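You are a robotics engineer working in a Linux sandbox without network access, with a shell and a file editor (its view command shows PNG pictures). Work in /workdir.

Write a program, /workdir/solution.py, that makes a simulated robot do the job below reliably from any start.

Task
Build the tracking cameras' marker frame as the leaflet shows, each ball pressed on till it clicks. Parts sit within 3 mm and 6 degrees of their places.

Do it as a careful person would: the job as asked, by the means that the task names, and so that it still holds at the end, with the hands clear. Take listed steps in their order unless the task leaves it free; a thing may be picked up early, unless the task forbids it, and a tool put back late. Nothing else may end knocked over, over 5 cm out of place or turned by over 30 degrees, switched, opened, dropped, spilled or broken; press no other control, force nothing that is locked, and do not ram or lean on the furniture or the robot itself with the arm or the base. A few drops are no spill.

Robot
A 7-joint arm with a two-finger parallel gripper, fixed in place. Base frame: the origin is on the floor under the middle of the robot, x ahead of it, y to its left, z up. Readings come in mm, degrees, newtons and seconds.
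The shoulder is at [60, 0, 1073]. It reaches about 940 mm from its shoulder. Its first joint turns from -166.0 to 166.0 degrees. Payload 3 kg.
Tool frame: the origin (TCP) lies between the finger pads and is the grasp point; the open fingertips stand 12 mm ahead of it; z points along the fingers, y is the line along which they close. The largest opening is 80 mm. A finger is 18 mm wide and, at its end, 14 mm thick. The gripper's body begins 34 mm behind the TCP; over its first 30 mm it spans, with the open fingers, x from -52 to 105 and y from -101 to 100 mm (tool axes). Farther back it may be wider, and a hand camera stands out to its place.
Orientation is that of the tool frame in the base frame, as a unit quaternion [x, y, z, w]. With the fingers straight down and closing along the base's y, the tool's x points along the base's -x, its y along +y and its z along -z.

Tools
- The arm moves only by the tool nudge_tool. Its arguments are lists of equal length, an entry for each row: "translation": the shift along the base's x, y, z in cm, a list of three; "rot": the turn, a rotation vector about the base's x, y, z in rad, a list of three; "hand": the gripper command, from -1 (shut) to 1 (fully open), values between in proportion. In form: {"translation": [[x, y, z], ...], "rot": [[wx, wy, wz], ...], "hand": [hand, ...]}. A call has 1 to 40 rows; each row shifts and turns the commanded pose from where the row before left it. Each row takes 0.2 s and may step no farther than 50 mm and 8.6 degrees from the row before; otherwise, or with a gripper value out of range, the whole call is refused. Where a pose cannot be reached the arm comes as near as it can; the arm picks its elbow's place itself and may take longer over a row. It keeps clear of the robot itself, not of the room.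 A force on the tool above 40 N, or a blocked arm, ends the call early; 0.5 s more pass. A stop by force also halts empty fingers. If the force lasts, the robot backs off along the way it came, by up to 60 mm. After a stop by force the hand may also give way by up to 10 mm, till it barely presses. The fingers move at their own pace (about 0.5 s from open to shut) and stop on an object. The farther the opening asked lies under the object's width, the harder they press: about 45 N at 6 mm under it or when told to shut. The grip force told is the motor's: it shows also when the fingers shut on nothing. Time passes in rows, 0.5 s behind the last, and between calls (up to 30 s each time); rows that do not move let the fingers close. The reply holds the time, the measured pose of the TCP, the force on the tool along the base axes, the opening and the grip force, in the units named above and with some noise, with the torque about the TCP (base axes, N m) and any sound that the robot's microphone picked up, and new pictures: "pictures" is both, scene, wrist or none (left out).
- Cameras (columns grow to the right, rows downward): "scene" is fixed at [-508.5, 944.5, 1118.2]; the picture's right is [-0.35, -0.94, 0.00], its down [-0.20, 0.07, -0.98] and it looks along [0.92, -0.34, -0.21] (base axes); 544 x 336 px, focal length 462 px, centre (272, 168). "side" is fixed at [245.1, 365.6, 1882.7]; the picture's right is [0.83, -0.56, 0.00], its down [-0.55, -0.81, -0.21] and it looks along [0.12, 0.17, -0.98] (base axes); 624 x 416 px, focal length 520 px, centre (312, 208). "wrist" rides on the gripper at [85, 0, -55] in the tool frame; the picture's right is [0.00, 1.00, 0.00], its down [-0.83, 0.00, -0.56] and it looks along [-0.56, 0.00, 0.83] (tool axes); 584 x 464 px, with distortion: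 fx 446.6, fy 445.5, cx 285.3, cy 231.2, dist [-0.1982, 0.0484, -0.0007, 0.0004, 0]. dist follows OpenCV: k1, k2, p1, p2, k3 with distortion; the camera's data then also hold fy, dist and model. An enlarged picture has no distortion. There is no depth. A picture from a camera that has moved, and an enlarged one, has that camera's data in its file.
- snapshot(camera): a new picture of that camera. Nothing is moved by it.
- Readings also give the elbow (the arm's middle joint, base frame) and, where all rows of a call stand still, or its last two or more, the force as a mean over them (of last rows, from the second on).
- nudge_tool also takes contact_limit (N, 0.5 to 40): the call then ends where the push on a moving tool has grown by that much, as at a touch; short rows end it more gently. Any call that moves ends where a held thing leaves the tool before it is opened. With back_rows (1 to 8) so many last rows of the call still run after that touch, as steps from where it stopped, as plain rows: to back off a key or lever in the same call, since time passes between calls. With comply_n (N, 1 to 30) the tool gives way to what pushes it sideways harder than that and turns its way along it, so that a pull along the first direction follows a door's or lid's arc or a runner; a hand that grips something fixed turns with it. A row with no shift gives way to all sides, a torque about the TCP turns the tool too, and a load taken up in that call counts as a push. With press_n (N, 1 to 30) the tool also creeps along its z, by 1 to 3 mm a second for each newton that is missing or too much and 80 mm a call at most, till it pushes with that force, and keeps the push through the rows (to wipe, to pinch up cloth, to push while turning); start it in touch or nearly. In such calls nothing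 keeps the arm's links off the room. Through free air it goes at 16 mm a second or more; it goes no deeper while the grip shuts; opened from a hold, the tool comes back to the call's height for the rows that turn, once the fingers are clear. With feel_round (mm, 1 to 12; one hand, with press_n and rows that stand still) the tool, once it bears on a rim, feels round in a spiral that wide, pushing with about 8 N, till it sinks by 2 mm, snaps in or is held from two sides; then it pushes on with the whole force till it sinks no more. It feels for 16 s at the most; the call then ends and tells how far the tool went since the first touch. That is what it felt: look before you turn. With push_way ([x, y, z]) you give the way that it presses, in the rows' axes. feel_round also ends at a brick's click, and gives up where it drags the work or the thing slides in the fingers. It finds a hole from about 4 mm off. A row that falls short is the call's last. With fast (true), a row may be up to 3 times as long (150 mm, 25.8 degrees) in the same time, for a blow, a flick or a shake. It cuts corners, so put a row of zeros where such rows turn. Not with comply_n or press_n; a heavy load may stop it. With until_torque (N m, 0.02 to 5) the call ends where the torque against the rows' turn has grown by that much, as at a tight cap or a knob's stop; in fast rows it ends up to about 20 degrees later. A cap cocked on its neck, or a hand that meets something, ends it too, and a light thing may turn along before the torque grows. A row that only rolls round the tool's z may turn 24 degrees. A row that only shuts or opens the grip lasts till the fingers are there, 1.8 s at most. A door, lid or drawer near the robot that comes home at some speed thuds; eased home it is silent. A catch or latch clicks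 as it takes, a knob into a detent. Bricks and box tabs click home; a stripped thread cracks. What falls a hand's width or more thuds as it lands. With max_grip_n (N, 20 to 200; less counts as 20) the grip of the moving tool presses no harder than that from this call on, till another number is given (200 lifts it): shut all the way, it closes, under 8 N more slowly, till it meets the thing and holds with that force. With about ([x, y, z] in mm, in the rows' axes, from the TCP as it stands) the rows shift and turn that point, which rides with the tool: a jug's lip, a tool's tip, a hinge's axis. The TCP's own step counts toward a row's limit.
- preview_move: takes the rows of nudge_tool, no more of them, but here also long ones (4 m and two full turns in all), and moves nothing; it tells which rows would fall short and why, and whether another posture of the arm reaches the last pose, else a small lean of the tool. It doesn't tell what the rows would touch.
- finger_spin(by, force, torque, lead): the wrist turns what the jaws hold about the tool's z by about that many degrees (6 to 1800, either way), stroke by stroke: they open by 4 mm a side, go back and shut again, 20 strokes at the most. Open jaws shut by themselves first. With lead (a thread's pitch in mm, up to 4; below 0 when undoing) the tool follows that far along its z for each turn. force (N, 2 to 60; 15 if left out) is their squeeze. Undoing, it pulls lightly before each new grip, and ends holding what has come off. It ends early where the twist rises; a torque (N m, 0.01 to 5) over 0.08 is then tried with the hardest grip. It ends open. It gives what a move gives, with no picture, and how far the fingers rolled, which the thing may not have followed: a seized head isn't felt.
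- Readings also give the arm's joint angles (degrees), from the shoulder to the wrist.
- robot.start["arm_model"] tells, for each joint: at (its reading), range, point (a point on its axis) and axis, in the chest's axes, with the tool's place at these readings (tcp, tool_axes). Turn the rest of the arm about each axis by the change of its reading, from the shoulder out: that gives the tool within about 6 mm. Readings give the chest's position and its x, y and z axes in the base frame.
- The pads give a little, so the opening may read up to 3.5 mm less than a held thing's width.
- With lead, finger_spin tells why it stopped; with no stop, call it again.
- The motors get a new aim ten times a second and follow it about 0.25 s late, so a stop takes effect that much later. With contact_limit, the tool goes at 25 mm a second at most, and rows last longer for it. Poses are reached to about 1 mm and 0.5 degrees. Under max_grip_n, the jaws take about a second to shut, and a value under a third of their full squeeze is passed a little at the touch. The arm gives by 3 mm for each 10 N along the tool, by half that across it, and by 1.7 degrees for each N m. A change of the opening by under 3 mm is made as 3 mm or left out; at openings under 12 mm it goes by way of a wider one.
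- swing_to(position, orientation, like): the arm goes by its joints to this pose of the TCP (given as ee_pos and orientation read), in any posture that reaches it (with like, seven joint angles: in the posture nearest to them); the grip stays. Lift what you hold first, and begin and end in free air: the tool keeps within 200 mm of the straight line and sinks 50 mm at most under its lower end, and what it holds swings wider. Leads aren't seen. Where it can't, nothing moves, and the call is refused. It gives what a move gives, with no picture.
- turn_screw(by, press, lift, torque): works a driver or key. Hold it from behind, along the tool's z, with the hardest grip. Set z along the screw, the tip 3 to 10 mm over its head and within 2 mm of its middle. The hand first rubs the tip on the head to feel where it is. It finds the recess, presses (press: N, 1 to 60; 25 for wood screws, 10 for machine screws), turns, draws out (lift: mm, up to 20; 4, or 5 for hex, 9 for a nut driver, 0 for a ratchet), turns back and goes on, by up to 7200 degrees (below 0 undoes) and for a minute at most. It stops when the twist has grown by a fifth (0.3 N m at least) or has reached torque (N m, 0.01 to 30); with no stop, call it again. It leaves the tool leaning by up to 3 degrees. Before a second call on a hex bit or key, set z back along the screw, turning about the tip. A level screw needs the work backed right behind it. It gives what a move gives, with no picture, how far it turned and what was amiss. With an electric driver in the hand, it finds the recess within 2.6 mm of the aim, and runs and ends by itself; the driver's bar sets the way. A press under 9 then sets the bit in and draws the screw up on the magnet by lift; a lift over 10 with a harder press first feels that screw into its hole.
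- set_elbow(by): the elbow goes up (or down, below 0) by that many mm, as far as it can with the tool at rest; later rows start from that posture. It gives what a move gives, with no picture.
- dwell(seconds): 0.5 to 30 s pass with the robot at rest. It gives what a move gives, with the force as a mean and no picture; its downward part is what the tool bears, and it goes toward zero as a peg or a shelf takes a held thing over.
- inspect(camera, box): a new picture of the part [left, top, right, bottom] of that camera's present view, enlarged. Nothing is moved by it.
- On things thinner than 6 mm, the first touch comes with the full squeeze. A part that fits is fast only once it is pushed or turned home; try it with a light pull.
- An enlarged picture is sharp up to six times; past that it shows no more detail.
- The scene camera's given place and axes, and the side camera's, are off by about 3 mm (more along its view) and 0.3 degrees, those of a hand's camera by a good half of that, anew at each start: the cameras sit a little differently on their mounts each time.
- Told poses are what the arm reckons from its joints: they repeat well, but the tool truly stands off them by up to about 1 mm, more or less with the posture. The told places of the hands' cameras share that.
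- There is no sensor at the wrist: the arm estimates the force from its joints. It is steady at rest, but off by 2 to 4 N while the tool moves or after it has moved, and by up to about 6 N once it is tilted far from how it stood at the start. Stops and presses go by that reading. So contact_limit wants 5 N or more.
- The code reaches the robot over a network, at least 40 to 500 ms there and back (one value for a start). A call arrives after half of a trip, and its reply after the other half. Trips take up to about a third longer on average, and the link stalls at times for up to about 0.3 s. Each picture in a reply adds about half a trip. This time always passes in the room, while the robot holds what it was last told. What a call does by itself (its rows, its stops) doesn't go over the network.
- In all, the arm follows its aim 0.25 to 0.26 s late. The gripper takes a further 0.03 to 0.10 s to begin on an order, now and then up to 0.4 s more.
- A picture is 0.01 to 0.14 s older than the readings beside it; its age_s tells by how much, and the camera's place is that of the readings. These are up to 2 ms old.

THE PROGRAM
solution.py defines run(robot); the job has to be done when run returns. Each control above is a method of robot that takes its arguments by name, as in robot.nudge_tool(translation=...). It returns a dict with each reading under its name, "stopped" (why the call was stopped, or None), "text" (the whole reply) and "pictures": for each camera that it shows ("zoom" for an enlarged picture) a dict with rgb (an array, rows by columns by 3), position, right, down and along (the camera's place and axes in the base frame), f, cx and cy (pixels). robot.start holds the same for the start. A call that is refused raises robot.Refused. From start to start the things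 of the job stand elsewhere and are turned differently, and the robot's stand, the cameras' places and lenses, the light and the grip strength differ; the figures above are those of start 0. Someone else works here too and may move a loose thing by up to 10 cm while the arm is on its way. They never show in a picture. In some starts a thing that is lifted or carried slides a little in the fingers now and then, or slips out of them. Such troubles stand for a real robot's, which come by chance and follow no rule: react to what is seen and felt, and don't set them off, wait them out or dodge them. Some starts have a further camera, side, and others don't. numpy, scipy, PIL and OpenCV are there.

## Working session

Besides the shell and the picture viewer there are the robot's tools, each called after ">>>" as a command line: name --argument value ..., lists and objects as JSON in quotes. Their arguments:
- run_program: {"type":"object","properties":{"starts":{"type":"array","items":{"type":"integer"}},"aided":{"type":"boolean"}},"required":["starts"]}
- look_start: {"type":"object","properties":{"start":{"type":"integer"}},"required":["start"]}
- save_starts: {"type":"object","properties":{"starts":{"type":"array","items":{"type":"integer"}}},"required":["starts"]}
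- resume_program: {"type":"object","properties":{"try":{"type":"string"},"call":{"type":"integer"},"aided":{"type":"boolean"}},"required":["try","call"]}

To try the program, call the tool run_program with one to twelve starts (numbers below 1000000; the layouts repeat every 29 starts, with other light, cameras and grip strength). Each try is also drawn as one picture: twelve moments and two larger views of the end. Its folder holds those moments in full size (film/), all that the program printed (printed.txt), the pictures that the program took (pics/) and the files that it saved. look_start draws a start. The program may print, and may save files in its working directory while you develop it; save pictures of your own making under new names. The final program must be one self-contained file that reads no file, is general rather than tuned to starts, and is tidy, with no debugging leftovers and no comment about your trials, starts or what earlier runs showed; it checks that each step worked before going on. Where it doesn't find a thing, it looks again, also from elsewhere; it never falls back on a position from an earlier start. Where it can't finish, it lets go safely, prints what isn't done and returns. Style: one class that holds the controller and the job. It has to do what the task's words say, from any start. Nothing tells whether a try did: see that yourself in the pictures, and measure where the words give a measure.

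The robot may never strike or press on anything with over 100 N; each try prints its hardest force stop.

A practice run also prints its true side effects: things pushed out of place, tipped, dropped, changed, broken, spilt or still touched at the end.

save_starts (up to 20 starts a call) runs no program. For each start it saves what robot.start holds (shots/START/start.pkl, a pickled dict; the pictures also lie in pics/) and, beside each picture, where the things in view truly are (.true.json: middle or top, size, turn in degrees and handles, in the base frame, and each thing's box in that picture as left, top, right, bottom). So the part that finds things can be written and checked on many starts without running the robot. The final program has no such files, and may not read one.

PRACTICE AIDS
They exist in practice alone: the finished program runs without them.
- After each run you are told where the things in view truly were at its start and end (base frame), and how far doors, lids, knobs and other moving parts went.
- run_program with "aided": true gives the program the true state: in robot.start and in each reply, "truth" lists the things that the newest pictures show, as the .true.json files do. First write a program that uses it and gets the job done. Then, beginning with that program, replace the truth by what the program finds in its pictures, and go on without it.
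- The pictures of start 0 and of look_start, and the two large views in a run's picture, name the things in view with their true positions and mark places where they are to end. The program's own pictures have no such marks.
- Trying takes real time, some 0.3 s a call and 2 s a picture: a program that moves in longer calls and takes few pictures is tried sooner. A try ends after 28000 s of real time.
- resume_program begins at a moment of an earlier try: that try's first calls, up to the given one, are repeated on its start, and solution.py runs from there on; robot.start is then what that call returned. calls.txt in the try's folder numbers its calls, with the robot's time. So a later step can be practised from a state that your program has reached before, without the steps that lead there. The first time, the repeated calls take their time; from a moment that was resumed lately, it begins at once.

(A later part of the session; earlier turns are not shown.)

```bash
cd /workdir; cut -c1-200 runs/050_start204/trace.txt | grep -v "  loc \|  rows" | head -50; for s in 202 203 206 207 208; do echo == $s; grep -B3 -A3 "Setback" runs/048_start$s/trace.txt | cut -c1-200; done
```

```text
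[496 p8] SURVEY cpu 20.1 table 775.4 ll348,781,0 hh739,305,0 bb437,357,0 sb679,285,22 tb733,276,22 fb449,304,0
[542 p11] EXAM first ball [456.4  304.27 790.43] yaw -4 tilt 150 cpu 13 TRUE ((0, 0, 0),)
[542 p11] PARK ('first ball',) () cost inf cpu 0.6 grip [-2.27  0.   14.56] tilt 57 [448.67 304.75] -4 -> [548.67 304.75] -4
[542 p11] PARK ('first ball',) (79.0,) cost inf cpu 2.0 grip [-4.44 -4.33 15.81] tilt 19 [448.67 304.75] -4 -> [473.51 245.69] -4
[542 p11] PARK ('first ball',) (115.0,) cost inf cpu 2.0 grip [-4.44 -4.33 15.81] tilt 19 [448.67 304.75] -4 -> [474.67 245.62] -4
[542 p11] PARK ('first ball',) (150.0,) cost 3.3 cpu 3.2 grip [-4.44 -4.33 15.81] tilt 34 [448.67 304.75] -4 -> [480.95 245.23] -4
[542 p11] TAKE ('first ball',) () cost 3.3 cpu 0.0 grip [-4.44 -4.33 15.81] tilt 34 [448.67 304.75] -4 -> [480.95 245.23] -4
[577 p13]    width 22.6 F [0.1, 0.5, -0.1] q [  30   24    5  134   47   28 -126]
[583 p14]    grip first ball d [-2.65 -1.27  0.17] [-4.47  8.37 -0.02] tcp [-3.68 -4.97 14.8 ] 
[594 p14]    sink 6.3/12.0 lag 2.1 F [-0.3, 2.5, 5.1] drift [ 0.3 -0.2]
[599 p14] SET [480.95 245.23 803.84] True
[612 p17] EXAM first ball [489.11 244.04 790.43] yaw -13 tilt 150 cpu 9 TRUE ((0, 0, 0),)
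[612 p17] PARK ('first ball',) () cost inf cpu 0.4 grip [-2.27  0.   14.56] tilt 51 [481.57 245.8 ] -13 -> [501.57 245.8 ] -13
[612 p17] PARK ('first ball',) (79.0,) cost inf cpu 1.2 grip [-2.27  0.   14.56] tilt -40 [481.57 245.8 ] -13 -> [466.78 249.25] -13
[612 p17] PARK ('first ball',) (115.0,) cost 1.0 cpu 1.5 grip [-2.27  0.   14.56] tilt -57 [481.57 245.8 ] -13 -> [487.91 228.99] -13
[612 p17] PARK ('first ball',) (150.0,) cost 0.0 cpu 3.1 grip [-2.27  0.   14.56] tilt -40 [481.57 245.8 ] -13 -> [474.04 247.56] -13
[612 p17] TAKE ('first ball',) () cost 1.0 cpu 0.0 grip [-2.27  0.   14.56] tilt -57 [481.57 245.8 ] -13 -> [487.91 228.99] -13
[641 p19]    width 22.9 F [0.7, 1.9, -0.2] q [ 23  30   2 121  22  52  25]
[653 p20]    grip first ball d [0.45 0.03 0.18] [-1.03 -3.97  0.  ] tcp [-1.99  0.1  15.64] 
[664 p20]    sink 6.9/12.0 lag 1.3 F [0.2, -1.6, 2.9] drift [ 0.  -0.5]
[668 p20] SET [487.91 228.99 795.68] True
[684 p23] EXAM first ball [503.78 216.44 789.14] yaw 10 tilt 115 cpu 10 TRUE ((0, 0, 0),)
[684 p23] PARK ('first ball',) () cost inf cpu 0.5 grip [-4.08  0.   16.6 ] tilt 86 [489.96 214.04] 10 -> [509.96 214.04] 10
[684 p23] PARK ('first ball',) (79.0,) cost 1.0 cpu 1.7 grip [-4.08  0.   16.6 ] tilt 70 [489.96 214.04] 10 -> [500.23 225.71] -50
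[684 p23] PARK ('first ball',) (115.0,) cost 0.1 cpu 2.3 grip [-4.08  0.   16.6 ] tilt -75 [489.96 214.04] 10 -> [496.14 211.64] 10
[684 p23] TAKE ('first ball',) () cost 1.0 cpu 0.0 grip [-4.08  0.   16.6 ] tilt 70 [489.96 214.04] 10 -> [500.23 225.71] -50
[717 p25]    width 22.9 F [0.7, 0.6, 0.8] q [  24   24    1  133    2   28 -166]
[728 p26]    grip first ball d [ 0.5  -0.41  0.  ] [-0.51  0.   -0.  ] tcp [-3.98  0.3  16.9 ] 
[739 p26]    sink 6.7/12.0 lag 2.2 F [-1.5, -0.2, 3.8] drift [0.3 0.2]
[744 p26] SET [500.23 225.71 784.3 ] True
[758 p29] EXAM first ball [529.45 206.98 787.25] yaw -42 tilt 79 cpu 11 TRUE ((0, 0, 0),)
[758 p29] PARK ('first ball',) () cost 0.6 cpu 1.3 grip [-4.45  0.   19.36] tilt 52 [518.17 217.15] -42 -> [518.17 217.15] -162
[758 p29] PARK ('first ball',) (79.0,) cost 0.0 cpu 1.7 grip [-4.45  0.   19.36] tilt -69 [518.17 217.15] -42 -> [506.89 227.32] -42
[758 p29] TAKE ('first ball',) () cost 0.6 cpu 0.0 grip [-4.45  0.   19.36] tilt 52 [518.17 217.15] -42 -> [518.17 217.15] -162
[789 p31]    width 23.2 F [1.0, 0.5, 1.0] q [  12   32    3  118   28   50 -145]
[800 p32]    UPSET first ball
[800 p32]    grip first ball d [-0.3  -2.24 -1.07] [-3.64  0.88 -0.  ] tcp [-4.7  -0.34 20.94] LOOSE
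[811 p32]    sink 6.2/12.0 lag 2.7 F [-0.3, 1.3, 10.2] drift [0.4 0.2]
[816 p32] SET [518.17 217.15 775.36] False
[816 p32] TAKE ('first ball',) () cost 0.2 cpu 0.0 grip [ 0.   0.  18.5] tilt 10 [518.17 217.15] -147 -> [437.08 357.04] -150
[829 p34]    width 22.9 F [0.2, 0.5, 0.0] q [ 24  26   1 128  -3  36  -6]
[839 p35]    grip first ball d [-0.51 -0.09  0.  ] [ 0.38  0.   -0.  ] tcp [ 0.43  0.14 18.14] 
[842 p36]    grip first ball d [ 0.    0.04 -0.  ] [ 0.21  0.   -0.  ] tcp [ 0.42  0.17 18.14] 
[846 p37]    grip first ball d [-0.01  0.04 -0.  ] [ 0.15  0.   -0.  ] tcp [ 0.43  0.18 18.14] 
[866 p37]    sink 6.5/6.0 lag 0.7 F [1.2, 2.3, 0.4] drift [0.3 0.1] from [ 0.04  0.06 -0.3 ] [-0.   -0.21 -0.36]
[872 p37]    home True over -0.3 [-0.1, 0.9, 13.7] snap
[877 p38] TAKE ('second ball',) () cost 0.7 cpu 0.0 grip [ 0.   0.  18.5] tilt 10 [678.71 284.75] -40 -> [368.3  474.71] -60
[891 p40]    width 23.2 F [-0.5, 1.4, -0.3] q [  26   41    0   99  -16   37 -102]
[906 p41]    grip second ball d [-0.59 -3.56  0.76] [-8.8   1.44 -0.69] tcp [ 0.28  0.4  17.46] 
[911 p42]    grip second ball d [ 0.03 -0.02 -0.  ] [ 0.26 -0.01  0.  ] tcp [ 0.25  0.5  17.46] 
== 202
[157 p25] TAKE ('green arm',) () cost 0.4 cpu 0.0 grip [62.51 -3.72 33.07] tilt 20 [341.61 604.03] 143 -> [328.05 566.4 ] 143
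[165 p26]    loc green arm 1 d [0.42 1.2  0.  ] -0.02 sup 1.00 z -0.00
[181 p26]    sink 12.4/12.0 lag -0.4 F [0.9, -0.8, -0.1] drift [ 0.4 -0.1]
Setback: the fingers did not meet the green arm.
[206 p34] SURVEY cpu 5.4 table 774.9 ll243,801,0 hh565,251,0 bb299,478,0 ra216,718,0 ga269,575,0 bp591,266,6 gp565,315,6 rp488,514,0 fb539,238,22 sb565,188,22 tb513,283,22
[206 p34] SITE () () cost 4.2 cpu 25.4 grip [25.46 25.46 15.  ] tilt 0 [299.3  478.04] 23 -> [299.3  478.04] 23
[206 p34] TAKE ('red arm',) () cost 0.7 cpu 0.0 grip [66.  0. 16.] tilt 10 [215.96 718.34] -178 -> [321.69 487.49] 23
== 203
[450 p51]    loc red post 1 d [ 0.12 -0.32  0.  ] -0.00 sup 1.00 z 0.00
[453 p51]    width 16.3 F [-0.5, -0.8, -1.2] q [26 40  0 99 14 44 60]
[456 p51] DROP red post at [640.61 303.23 811.51] from (array([640., 304., 810.]), 452.9) [] ['rise', 'move', '_follow2', 'follow']
Setback: the red post has left the fingers.
[481 p59] SURVEY cpu 10.6 table 775.2 ll328,902,0 hh531,435,0 bb340,599,0 rp645,303,0 fb531,372,22 sb479,468,22 tb504,420,22
[508 p62] EXAM red post [643.44 304.73 806.21] yaw -0 tilt 0 cpu 6 TRUE ((0, 0, 0),)
[508 p62] TAKE ('red post',) () cost 0.5 cpu 0.0 grip [ 0.  0. 34.] tilt 10 [643.44 304.73] 135 -> [515.64 614.19] 140
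== 206
[181 p27]    loc red arm 1 d [-0.07  0.09  0.  ] -0.03 sup 0.95 z 0.00
[185 p27]    width 25.7 F [-1.6, 0.4, -0.5] q [ 77  44 -26 106  70  31  87]
[193 p27] DROP red arm at [374.8  544.92 847.56] from (array([461., 525., 790.]), 185.2) ['stopped in row 15: the held thing left the tool; the commanded pose is now the measured one'] ['follow_corner
Setback: the red arm has left the fingers.
[218 p35] SURVEY cpu 10.7 table 773.7 ll370,880,0 hh620,295,0 bb355,558,0 ra392,569,22 ga246,807,-0 bp643,315,6 gp607,357,6 rp581,486,0 fb561,318,22 sb597,276,22 tb633,234,22
[218 p35] SITE () () cost 4.8 cpu 30.1 grip [25.46 25.46 15.  ] tilt 0 [355.11 558.21] -32 -> [355.11 558.21] -32
[266 p38] EXAM red arm [452.63 510.99 794.56] yaw -43 tilt 8 cpu 12 TRUE ((0, 0, 0),)
--
[570 p64]    loc red post 1 d [-0.06  0.07  0.  ] -0.00 sup 1.00 z 0.00
[573 p64]    width 16.4 F [-1.6, -0.4, 0.7] q [41 50  1 82 11 52 64]
[579 p64] DROP red post at [543.83 487.3  812.88] from (array([581., 486., 808.]), 573.4) ['stopped in row 6: the held thing left the tool; the commanded pose is now the measured one'] ['follow_corner
Setback: the red post has left the fingers.
[609 p72] SURVEY cpu 11.4 table 773.7 ll369,883,0 hh620,295,0 bb355,558,0 rp570,503,8 fb561,318,22 sb597,276,22 tb632,235,22
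[639 p75] EXAM red post [542.72 514.89 782.07] yaw 156 tilt 90 cpu 9 TRUE ((0, 0, 0),)
[639 p75] PARK ('red post',) () cost 1.3 cpu 9.7 grip [-8.6  0.  42.2] tilt 69 [570.99 502.17] 156 -> [590.99 502.17] 126
--
[703 p78]    sink 0.7/12.0 lag 0.9 F [-0.9, -0.3, 7.8] drift [ 0.  -0.2]
[709 p78] SET [590.99 502.17 773.67] False
[709 p78] TAKE ('red post',) () cost 0.4 cpu 0.0 grip [ 0.  0. 34.] tilt 10 [590.99 502.17] 141 -> [504.71 464.65] 148
Setback: the red post is not where it was.
[741 p87] SURVEY cpu 11.4 table 773.7 ll369,883,0 hh620,295,0 bb355,558,0 rp585,508,8 fb561,318,22 sb597,276,22 tb633,233,22
[768 p90] EXAM red post [601.72 482.   782.07] yaw -57 tilt 90 cpu 7 TRUE ((0, 0, 0),)
[768 p90] PARK ('red post',) () cost 0.9 cpu 9.7 grip [-8.6  0.  46. ] tilt 69 [584.68 507.9 ] -57 -> [644.68 447.9 ] -27
== 207
[218 p36]    loc red arm 1 d [-0.13  0.54  0.  ] 0.03 sup 1.00 z 0.00
[220 p36]    width 25.8 F [0.7, -0.3, -0.6] q [ 98  59 -24  75  39  52  86]
[226 p36] DROP red arm at [183.25 749.51 810.61] from (array([163., 738., 790.]), 220.5) ['stopped in row 10: the held thing left the tool; the commanded pose is now the measured one'] ['follow_corner
Setback: the red arm has left the fingers.
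[244 p44] SURVEY cpu 9.0 table 774.1 ll330,985,0 hh590,371,0 bb353,565,0 ra159,750,0 ga358,775,0 bp615,389,6 gp582,433,6 rp523,525,0 fb600,309,22 sb533,396,22 tb567,353,22
[244 p44] SITE () () cost 6.1 cpu 22.9 grip [25.46 25.46 15.  ] tilt 0 [353.18 564.6 ] 9 -> [353.18 564.6 ] 9
[292 p47] EXAM red arm [236.73 722.76 784.24] yaw -19 tilt 0 cpu 6 TRUE ((0, 0, 0),)
--
[351 p52]    home True over 0.7 [-0.2, -1.7, 5.5] None
[355 p53]    loc red arm 1 d [1.   0.55 0.  ] 0.22 sup 1.00 z 0.00
[355 p53] TAKE ('green arm',) () cost 1.5 cpu 0.0 grip [66.  0. 16.] tilt 10 [357.71 775.25] -178 -> [348.55 589.7 ] 99
Setback: the green arm is not where it was.
[377 p62] SURVEY cpu 9.7 table 774.1 ll330,985,0 hh591,370,0 bb353,565,0 ga250,771,3 bp614,389,6 gp582,432,6 rp523,524,0 fb600,308,22 sb533,395,22 tb566,353,22
[402 p65] EXAM green arm [312.58 774.25 784.14] yaw 2 tilt 0 cpu 5 TRUE ((0, 0, 0),)
[402 p65] TAKE ('green arm',) () cost 2.4 cpu 0.0 grip [42.  0. 16.] tilt -10 [249.61 772.35] 2 -> [349.42 589.32] 99
== 208
[87 p22] SITE () () cost 5.7 cpu 26.2 grip [25.46 25.46 15.  ] tilt 0 [359.6  533.53] -178 -> [339.6  513.53] 17
[87 p22] TAKE ('block',) () cost 5.7 cpu 0.0 grip [25.46 25.46 15.  ] tilt 0 [359.6  533.53] -178 -> [339.6  513.53] 17
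[125 p23]    loc block 1 d [-1.33 -0.7   0.  ] -0.28 sup 0.91 z 0.00
Setback: the block is not where it was.
[151 p32] SURVEY cpu 9.1 table 774.5 ll362,840,0 hh514,355,0 bb376,623,0 ra247,807,0 ga257,584,0 bp534,377,6 gp495,417,6 rp669,238,0 fb452,368,22 sb535,299,22 tb495,337,22
[151 p32] SITE () () cost 5.9 cpu 26.5 grip [25.46 25.46 15.  ] tilt 0 [375.74 623.05] 180 -> [355.74 523.05] 15
[151 p32] TAKE ('block',) () cost 5.9 cpu 0.0 grip [25.46 25.46 15.  ] tilt 0 [375.74 623.05] 180 -> [355.74 523.05] 15
--
[249 p37]    loc red arm 1 d [0.86 0.24 0.  ] -0.00 sup 1.00 z 0.00
[252 p37]    width 25.9 F [2.9, -1.5, -2.0] q [  84   62   -2   64   -8   48 -121]
[256 p37] DROP red arm at [342.36 719.4  799.89] from (array([189., 775., 791.]), 251.6) ['stopped in row 9: the held thing left the tool; the commanded pose is now the measured one'] ['follow_corners
Setback: the red arm has left the fingers.
[276 p45] SURVEY cpu 8.0 table 774.5 ll360,840,0 hh514,355,0 bb356,523,0 ra322,746,0 ga257,587,0 bp536,379,6 gp495,417,6 rp669,238,0 fb453,369,22 sb535,299,22 tb495,336,22
[276 p45] SITE () () cost 4.9 cpu 25.6 grip [25.46 25.46 15.  ] tilt 0 [355.51 522.66] 21 -> [355.51 522.66] 21
[324 p48] EXAM red arm [241.57 766.28 784.59] yaw 166 tilt 0 cpu 5 TRUE ((0, 0, 0),)
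```

```bash
cd /workdir && cat build.sh && ls src && wc -l src/*.py && awk 'length>120' src/*.py | head
```

```text
#!/bin/bash
cd /workdir; cat src/[a-f]_*.py > solution.py
[ "$1" = final ] || cat dev/hook.py >> solution.py
[ "$1" = drop ] && echo "FORCE = {${2:-*POST_LENGTH, BALLS[0]}}" >> solution.py
python -m py_compile solution.py && wc -l solution.py
a_head.py
b_vision.py
c_survey.py
d_kin.py
e_parts.py
f_job.py
  169 src/a_head.py
  222 src/b_vision.py
  274 src/c_survey.py
  117 src/d_kin.py
  168 src/e_parts.py
  955 src/f_job.py
 1905 total
```

```bash
cd /workdir && ./build.sh final && cat src/a_head.py src/b_vision.py
```

```text
1905 solution.py
"""Builds the tracking cameras' marker frame as its leaflet shows.

Lengths are in mm, angles in degrees; poses are 4 x 4 matrices in the base frame.
A part's origin lies on its underside: in the middle, or for an arm at the tip of
its dovetail, with x running to its hole.
"""
from collections import namedtuple
from contextlib import suppress

import cv2
import numpy as np
from scipy.ndimage import maximum_filter1d
from scipy.spatial import ConvexHull
from scipy.spatial.transform import Rotation

UP = np.array([0.0, 0.0, 1.0])
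FLAT = np.array([1.0, 1.0, 0.0])

Piece = namedtuple("Piece", "points planes tone")
View = namedtuple("View", "image valid camera focal centre")


def unit(v):
    return v / np.linalg.norm(v, axis=-1, keepdims=True)


def dot(a, b):
    return (a * b).sum(-1, keepdims=True)


def wrap(angle):
    return (angle + 180.0) % 360.0 - 180.0


def heading(angle):
    a = np.radians(angle)
    return np.stack([np.cos(a), np.sin(a), 0.0 * a], -1)


def make_pose(position=(0, 0, 0), turn=(0, 0, 0)):
    """A pose from a position and a rotation vector."""
    pose = np.eye(4)
    pose[:3, :3] = cv2.Rodrigues(np.radians(np.array(turn, float)))[0]
    pose[:3, 3] = position
    return pose


def level(position, yaw=0.0):
    return make_pose(position, (0, 0, yaw))


def hand_pose(position, yaw, tilt=0.0):
    """Fingers down, the camera towards yaw and raised by tilt."""
    return level(position, yaw) @ make_pose(turn=(180, 0, 0)) @ make_pose(turn=(0, tilt, 0))


def shifted(pose, shift):
    return make_pose(shift) @ pose


def place(pose, points):
    return np.asarray(points, float) @ pose[:3, :3].T + pose[:3, 3]


def yaw_of(pose):
    return np.degrees(np.arctan2(-pose[0, 1], pose[1, 1]))


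def tilt_of(pose):
    return np.degrees(np.arccos(np.clip(pose[2, 2], -1, 1)))


def is_lying(pose):
    return tilt_of(pose) > 40


def turn_between(a, b):
    return Rotation.from_matrix(b[:3, :3] @ a[:3, :3].T).as_rotvec(degrees=True)


def lattice(*axes):
    return np.stack(np.meshgrid(*axes, indexing="ij"), -1).reshape(-1, len(axes)).astype(float)


def solid(points, tone=None):
    planes = np.unique(ConvexHull(points).equations.round(4), axis=0)
    return Piece(np.asarray(points, float), planes, tone)


def ring(radius, height, x=0.0, y=0.0):
    return radius * heading(np.arange(0, 360, 7.5)) + [x, y, height]


def turned(profile, tone=None):
    return solid(np.vstack([ring(radius, height) for radius, height in profile]), tone)


def bar(sections, height, tone, bevel=0.3):
    """A bevelled bar along x, from its sections (x, half width) at both ends."""
    (x0, w0), (x1, w1) = sections
    return solid([(x, side * w, z)
                  for z, cut in ((0, bevel), (bevel, 0), (height - bevel, 0), (height, bevel))
                  for x, w in ((x0 + cut, w0 - cut), (x1 - cut, w1 - cut))
                  for side in (-1, 1)], tone)


def mark(radius, x, y, height, tone):
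    return Piece(ring(radius, height, x, y), None, tone)


THICKNESS = 20.0
HOLDER_HEIGHT = 22.0
SPIGOT = 16.0
STUD = 6.0
BALL_CENTRE = 18.5
ARM_LENGTH = {"red arm": 166.0, "green arm": 126.0}
POST_LENGTH = {"blue post": 117.0, "green post": 87.0, "red post": 62.0}
BALLS = ("first ball", "second ball", "third ball")
HOLE_FROM_END = 14.0
# The tilt of a part that lies on its side. A ball may also rest with its collar in the air.
LYING = {**dict.fromkeys(POST_LENGTH, 90.0), **dict.fromkeys(BALLS, 79.0)}
BALL_TILTS = (79.0, 115.0, 150.0, 180.0)


def arm_model(name):
    length, tone = ARM_LENGTH[name], name.split()[0]
    return [bar([(0, 12.0), (17, 6.7)], THICKNESS, tone), bar([(17, 13), (length, 13)], THICKNESS, tone),
            mark(6.4, length - HOLE_FROM_END, 0, THICKNESS, "hole in " + tone)]


def post_model(name):
    top = POST_LENGTH[name] - STUD
    return [turned([(8.4, SPIGOT - 0.3), (8.4, top - 1), (7.4, top)], name.split()[0]),
            turned([(6, 0), (6, SPIGOT)]), turned([(3, top), (3, top + STUD)])]


def ball_model():
    profile = [(12.5 * np.cos(a), BALL_CENTRE + 12.5 * np.sin(a)) for a in np.radians(np.arange(-85, 90, 10))]
    return [turned(profile, "grey"), turned([(7.2, 0), (7.2, 7.2)], "dark")]


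MODELS = {
    "block": [bar([(-40, 40), (40, 40)], THICKNESS, "dark"), mark(6.4, 0, 0, THICKNESS, "hole"),
              mark(6, 28, -25, THICKNESS, "red"), mark(6, -25, 28, THICKNESS, "green")],
    "holder": [bar([(-80, 55), (80, 55)], HOLDER_HEIGHT, "wood"), mark(6.4, 55, 30, HOLDER_HEIGHT, "hole")],
    "leaflet": [solid(lattice((-210, 210), (0, 310), (-3, 0)))],
    **{name: arm_model(name) for name in ARM_LENGTH},
    **{name: post_model(name) for name in POST_LENGTH},
    **{name: ball_model() for name in BALLS},
}

# Weights of R, G and B that come out higher on a piece than around it.
TONES = {"red": (0.95, -0.55, -0.55), "green": (-0.55, 0.95, -0.55), "blue": (-0.55, -0.55, 0.95),
         "wood": (1, 0, -1), "dark": (-0.25, -0.25, -0.25), "hole": (-0.33, -0.33, -0.33),
         "hole in red": (-0.7, 0, 0), "hole in green": (0, -0.7, 0)}

FINGER = np.vstack([lattice((-9.5, 9.5), (0, 14), (-9, 12)), lattice((-11, 11), (16, 27), (-34, -26))])

BOUNDS = {name: np.array([f(np.vstack([piece.points for piece in pieces]), 0) for f in (np.min, np.max)])
          for name, pieces in MODELS.items()}


def middle_of(name, pose):
    return place(pose, BOUNDS[name].mean(0))


def corners_of(name, pose):
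    return place(pose, lattice(*BOUNDS[name].T))


def level_frame(name, pose):
    return level(middle_of(name, pose), yaw_of(pose))


def floor_under(name, pose):
    return min(place(pose, piece.points)[:, 2].min() for piece in MODELS[name])


def resting(name, height, tilt=0.0):
    """A part's pose as it stands, or lies tilted, on a surface at a height."""
    pose = make_pose(turn=(0, tilt, 0))
    return shifted(pose, (height - floor_under(name, pose)) * UP - middle_of(name, pose) * FLAT * (tilt > 0))


def project(view, points, camera=None):
    """The pixels and depths of points."""
    camera = view.camera if camera is None else camera
    local = (points - camera[:3, 3]) @ camera[:3, :3]
    depth = np.maximum(local[..., 2], 1.0)
    return local[..., :2] / depth[..., None] * view.focal + view.centre, depth


def sample(image, pixels):
    pixels = pixels.astype(np.float32)
    return cv2.remap(image, pixels[..., 0], pixels[..., 1], cv2.INTER_LINEAR)


def entry(piece, pose, eye, points, margin):
    """How far beyond each point its line of sight enters the piece; inf where it misses."""
    inverse = np.linalg.inv(pose)
    eye, points = place(inverse, eye), place(inverse, points)
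    rate = unit(points - eye) @ piece.planes[:, :3].T
    crossing = (margin - piece.planes[:, 3] - points @ piece.planes[:, :3].T) / np.where(rate == 0, 1e-9, rate)
    enter = np.where(rate < 0, crossing, -np.inf).max(1)
    leave = np.where(rate >= 0, crossing, np.inf).min(1)
    return np.where(enter < leave, enter, np.inf)


def outline(view, piece, pose):
    """Evenly spaced points of a piece's silhouette, with their outward normals in the picture."""
    pixels, depth = project(view, place(pose, piece.points))
    if depth.min() < 20:
        return np.zeros((0, 3)), np.zeros((0, 2))
    hull = cv2.convexHull(pixels.astype(np.float32), returnPoints=False).ravel()
    hull = np.append(hull, hull[0])
    sides = np.diff(pixels[hull], axis=0)
    lengths = np.linalg.norm(sides, axis=1) + 1e-9
    ends = np.cumsum(lengths)
    stops = np.arange(0.5, ends[-1], max(2.5, 1.2 * view.focal / depth.mean()))
    side = np.searchsorted(ends, stops)
    back = ((ends[side] - stops) / lengths[side])[:, None]
    points = piece.points[hull[side]] * back + piece.points[hull[side + 1]] * (1 - back)
    normals = sides[side, ::-1] * [1, -1] / lengths[side, None]
    return points, normals * np.sign(dot(normals, pixels[hull[side]] - pixels.mean(0)))


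def contours(view, name, pose, others):
    """The edges of a part that a view should show: (tone, points in the part, normals)."""
    eye = view.camera[:3, 3]
    found = []
    for piece in MODELS[name]:
        tone = piece.tone or ("grey" if is_lying(pose) else None)
        if tone is None or (piece.planes is None and pose[:3, 2] @ unit(eye - pose[:3, 3]) < 0.3):
            continue
        points, normals = outline(view, piece, pose)
        if not len(points):
            continue
        spots = place(pose, points)
        keep = sample(view.valid, project(view, spots)[0][None])[0] > 0.99
        if not keep.any():
            continue
        for other, other_pose in {**others, name: pose}.items():
            if np.linalg.norm(middle_of(other, other_pose) - spots.mean(0)) > 260:
                continue
            for cover in MODELS[other]:
                if cover.planes is None or cover is piece or (other == name and piece.planes is None):
                    continue
                beyond = entry(cover, other_pose, eye, spots, 0.8)
                keep &= np.isinf(beyond) if cover.tone == tone != "dark" else beyond > -3
        if keep.any():
            found.append((tone, points[keep], normals[keep]))
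    return found


def outline_size(view, name, pose, others):
    return sum(len(points) for _, points, _ in contours(view, name, pose, others))


def contrast(tone, step):
    """How well a colour step from outside to inside suits a tone; any step suits grey."""
    return 0.7 * np.linalg.norm(step, axis=-1) if tone == "grey" else step @ np.array(TONES[tone])


def find_edges(view, tone, spots, normals, reach):
    """The strongest fall of a tone along each normal: its offset in pixels and its height."""
    pixels, depth = project(view, spots)
    span = int(np.clip(reach * view.focal / depth.mean(), 2.5, 40) * 2)
    steps = np.arange(-span - 3, span + 4) / 2
    lines = pixels[:, None] + steps[None, :, None] * normals[:, None]
    across = normals[:, None, ::-1] * [1, -1]
    profile = sum(sample(view.image, lines + k * across) for k in (-1.5, 0, 1.5)) / 3
    fall = contrast(tone, profile[:, :-4] - profile[:, 4:])
    best = np.argmax(fall[:, 1:-1], axis=1) + 1
    before, peak, after = (fall[np.arange(len(fall)), best + k] for k in (-1, 0, 1))
    fine = np.clip((after - before) / (2 * np.maximum(2 * peak - before - after, 1e-6)), -0.5, 0.5)
    return steps[best + 2] + fine / 2, np.where(peak >= np.maximum(before, after), peak, 0.0)


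def search(name, pose, views, others, reach, turn):
    """The level shift and turn of a part that lays its outline best on the pictures' edges."""
    step = reach / 7
    moves = lattice(np.arange(-7, 8) * step, np.arange(-7, 8) * step, np.linspace(-turn, turn, 7 if turn else 1))
    middle = middle_of(name, pose)
    score = -1e-3 * np.linalg.norm(moves, axis=1)
    for view in views:
        scale = view.focal / project(view, middle)[1]
        blur = max(0.6 * step * scale, 0.7)
        image = cv2.GaussianBlur(view.image, (0, 0), blur)
        for tone, points, normals in contours(view, name, pose, others):
            spots = place(pose, points)
            swing = np.cross(UP, spots - middle) * np.radians(moves[:, 2])[:, None, None]
            pixels = project(view, spots + swing + (moves * FLAT)[:, None])[0]
            fall = contrast(tone, sample(image, pixels - blur * normals) - sample(image, pixels + blur * normals))
            score += (np.tanh(fall / 0.12) * sample(view.valid, pixels)).sum(1)
    move = moves[np.argmax(score)]
    return level(middle + move * FLAT, move[2]) @ shifted(pose, -middle)


def fit(name, pose, views, others, slack, reach=2.0, pivot=None, camera_slack=(0,) * 6):
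    """Fits a part's outline to the edges in the views.

    slack tells how far the pose may be off along and about the axes of the pivot (if none is
    given, level ones in the part's middle), camera_slack the same for the camera's mount. Gives
    the pose, the share of the outline that the pictures bear out, and the mount's correction.
    """
    spread = np.array([*slack, *camera_slack], float)
    free = np.flatnonzero(spread)
    pivot = level_frame(name, pose) if pivot is None else pivot
    on_pivot = np.linalg.inv(pivot) @ pose

    def state(x):
        x = x * spread
        return pivot @ make_pose(x[:3], x[3:6]) @ on_pivot, make_pose(x[6:9], x[9:])

    def misses(x):
        part, mount = state(x)
        return np.concatenate([(dot(project(view, place(part, points), view.camera @ mount)[0], normals)[:, 0]
                                - seen) * size for view, points, normals, seen, size in matches])

    x = np.zeros(12)
    for span in (reach, 0.6 * reach, 1.0, 0.7):
        part, mount = state(x)
        matches, heights, grain = [], [], []
        for view in views:
            moved = view._replace(camera=view.camera @ mount)
            for tone, points, normals in contours(moved, name, part, others):
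                pixels, depth = project(moved, place(part, points))
                offset, height = find_edges(moved, tone, place(part, points), normals, span)
                matches.append((view, points, normals, dot(pixels, normals)[:, 0] + offset, depth / view.focal))
                heights.append(height)
                grain.append(np.maximum(0.5 * depth / view.focal, 0.15))
        if sum(map(len, heights)) < 8:
            return pose, 0.0, np.eye(4)
        heights, grain = np.concatenate(heights), np.concatenate(grain)
        trust = np.clip((heights - 0.02) / 0.06, 0, 1)
        for width in np.array([1.0, 0.5, 0.3, 0.2, 0.2]) * span:
            miss = misses(x)
            weight = trust / (1 + (miss / np.maximum(width, grain)) ** 2) ** 2 / (2 * grain) ** 2
            slopes = np.stack([(misses(x + 1e-3 * np.eye(12)[k]) - miss) / 1e-3 for k in free], 1)
            x[free] -= np.linalg.solve(slopes.T * weight @ slopes + np.eye(len(free)),
                                       slopes.T @ (weight * miss) + x[free])
    part, mount = state(x)
    return part, float(np.mean((np.abs(misses(x)) < 2.5 * grain) & (heights > 0.03))), mount


def undistorted(picture):
    """A picture as a pinhole camera would take it: image, valid pixels, focal length, centre."""
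    image = picture["rgb"].astype(np.float32)
    valid = np.zeros(image.shape[:2], np.float32)
    valid[3:-3, 3:-3] = 1
    focal, centre = picture["f"], np.array([picture["cx"], picture["cy"]])
    if "dist" in picture:
        lens = np.array([[focal, 0, centre[0]], [0, picture["fy"], centre[1]], [0, 0, 1]])
        centre = centre + [40, 25]
        pinhole = np.array([[focal, 0, centre[0]], [0, focal, centre[1]], [0, 0, 1]])
        size = (image.shape[1] + 80, image.shape[0] + 50)
        maps = cv2.initUndistortRectifyMap(lens, np.array(picture["dist"], float), None, pinhole, size, cv2.CV_32FC1)
        image = cv2.remap(image, *maps, cv2.INTER_CUBIC, borderMode=cv2.BORDER_REPLICATE)
        valid = cv2.remap(valid, *maps, cv2.INTER_NEAREST)
    return image, valid, focal, centre


def without(view, points, margin):
    """The view with the hull of some points, and a margin round it, left out."""
    pixels, depth = project(view, points)
    hull = cv2.convexHull(np.clip(pixels, -8000, 8000).astype(np.int32))
    valid = cv2.fillConvexPoly(view.valid.copy(), hull, 0)
    width = int(np.clip(2 * margin * view.focal / np.median(depth), 1, 200))
    return view._replace(valid=cv2.polylines(valid, [hull], True, 0, width))


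def camera_pose(picture):
    pose = make_pose(picture["position"])
    axes = np.column_stack([picture["right"], picture["down"], picture["along"]])
    pose[:3, :3] = Rotation.from_matrix(axes).as_matrix()
    return pose


def table_colour(pictures):
    pixels = np.vstack([picture["rgb"][:330:4, ::4].reshape(-1, 3) for picture in pictures]).astype(np.float32)
    return np.median(pixels[pixels.sum(1) >= np.percentile(pixels.sum(1), 70)], 0)


def make_view(picture, tool, opening, white, mount):
    """A wrist picture, balanced so that the table is white, with the fingers left out."""
    image, valid, focal, centre = undistorted(picture)
    view = View(cv2.GaussianBlur(image / white, (0, 0), 0.6), valid, camera_pose(picture) @ mount, focal, centre)
    for side in (1, -1):
        view = without(view, place(tool, (FINGER + [0, opening / 2, 0]) * [1, side, 1]), 2.5)
    return view
```

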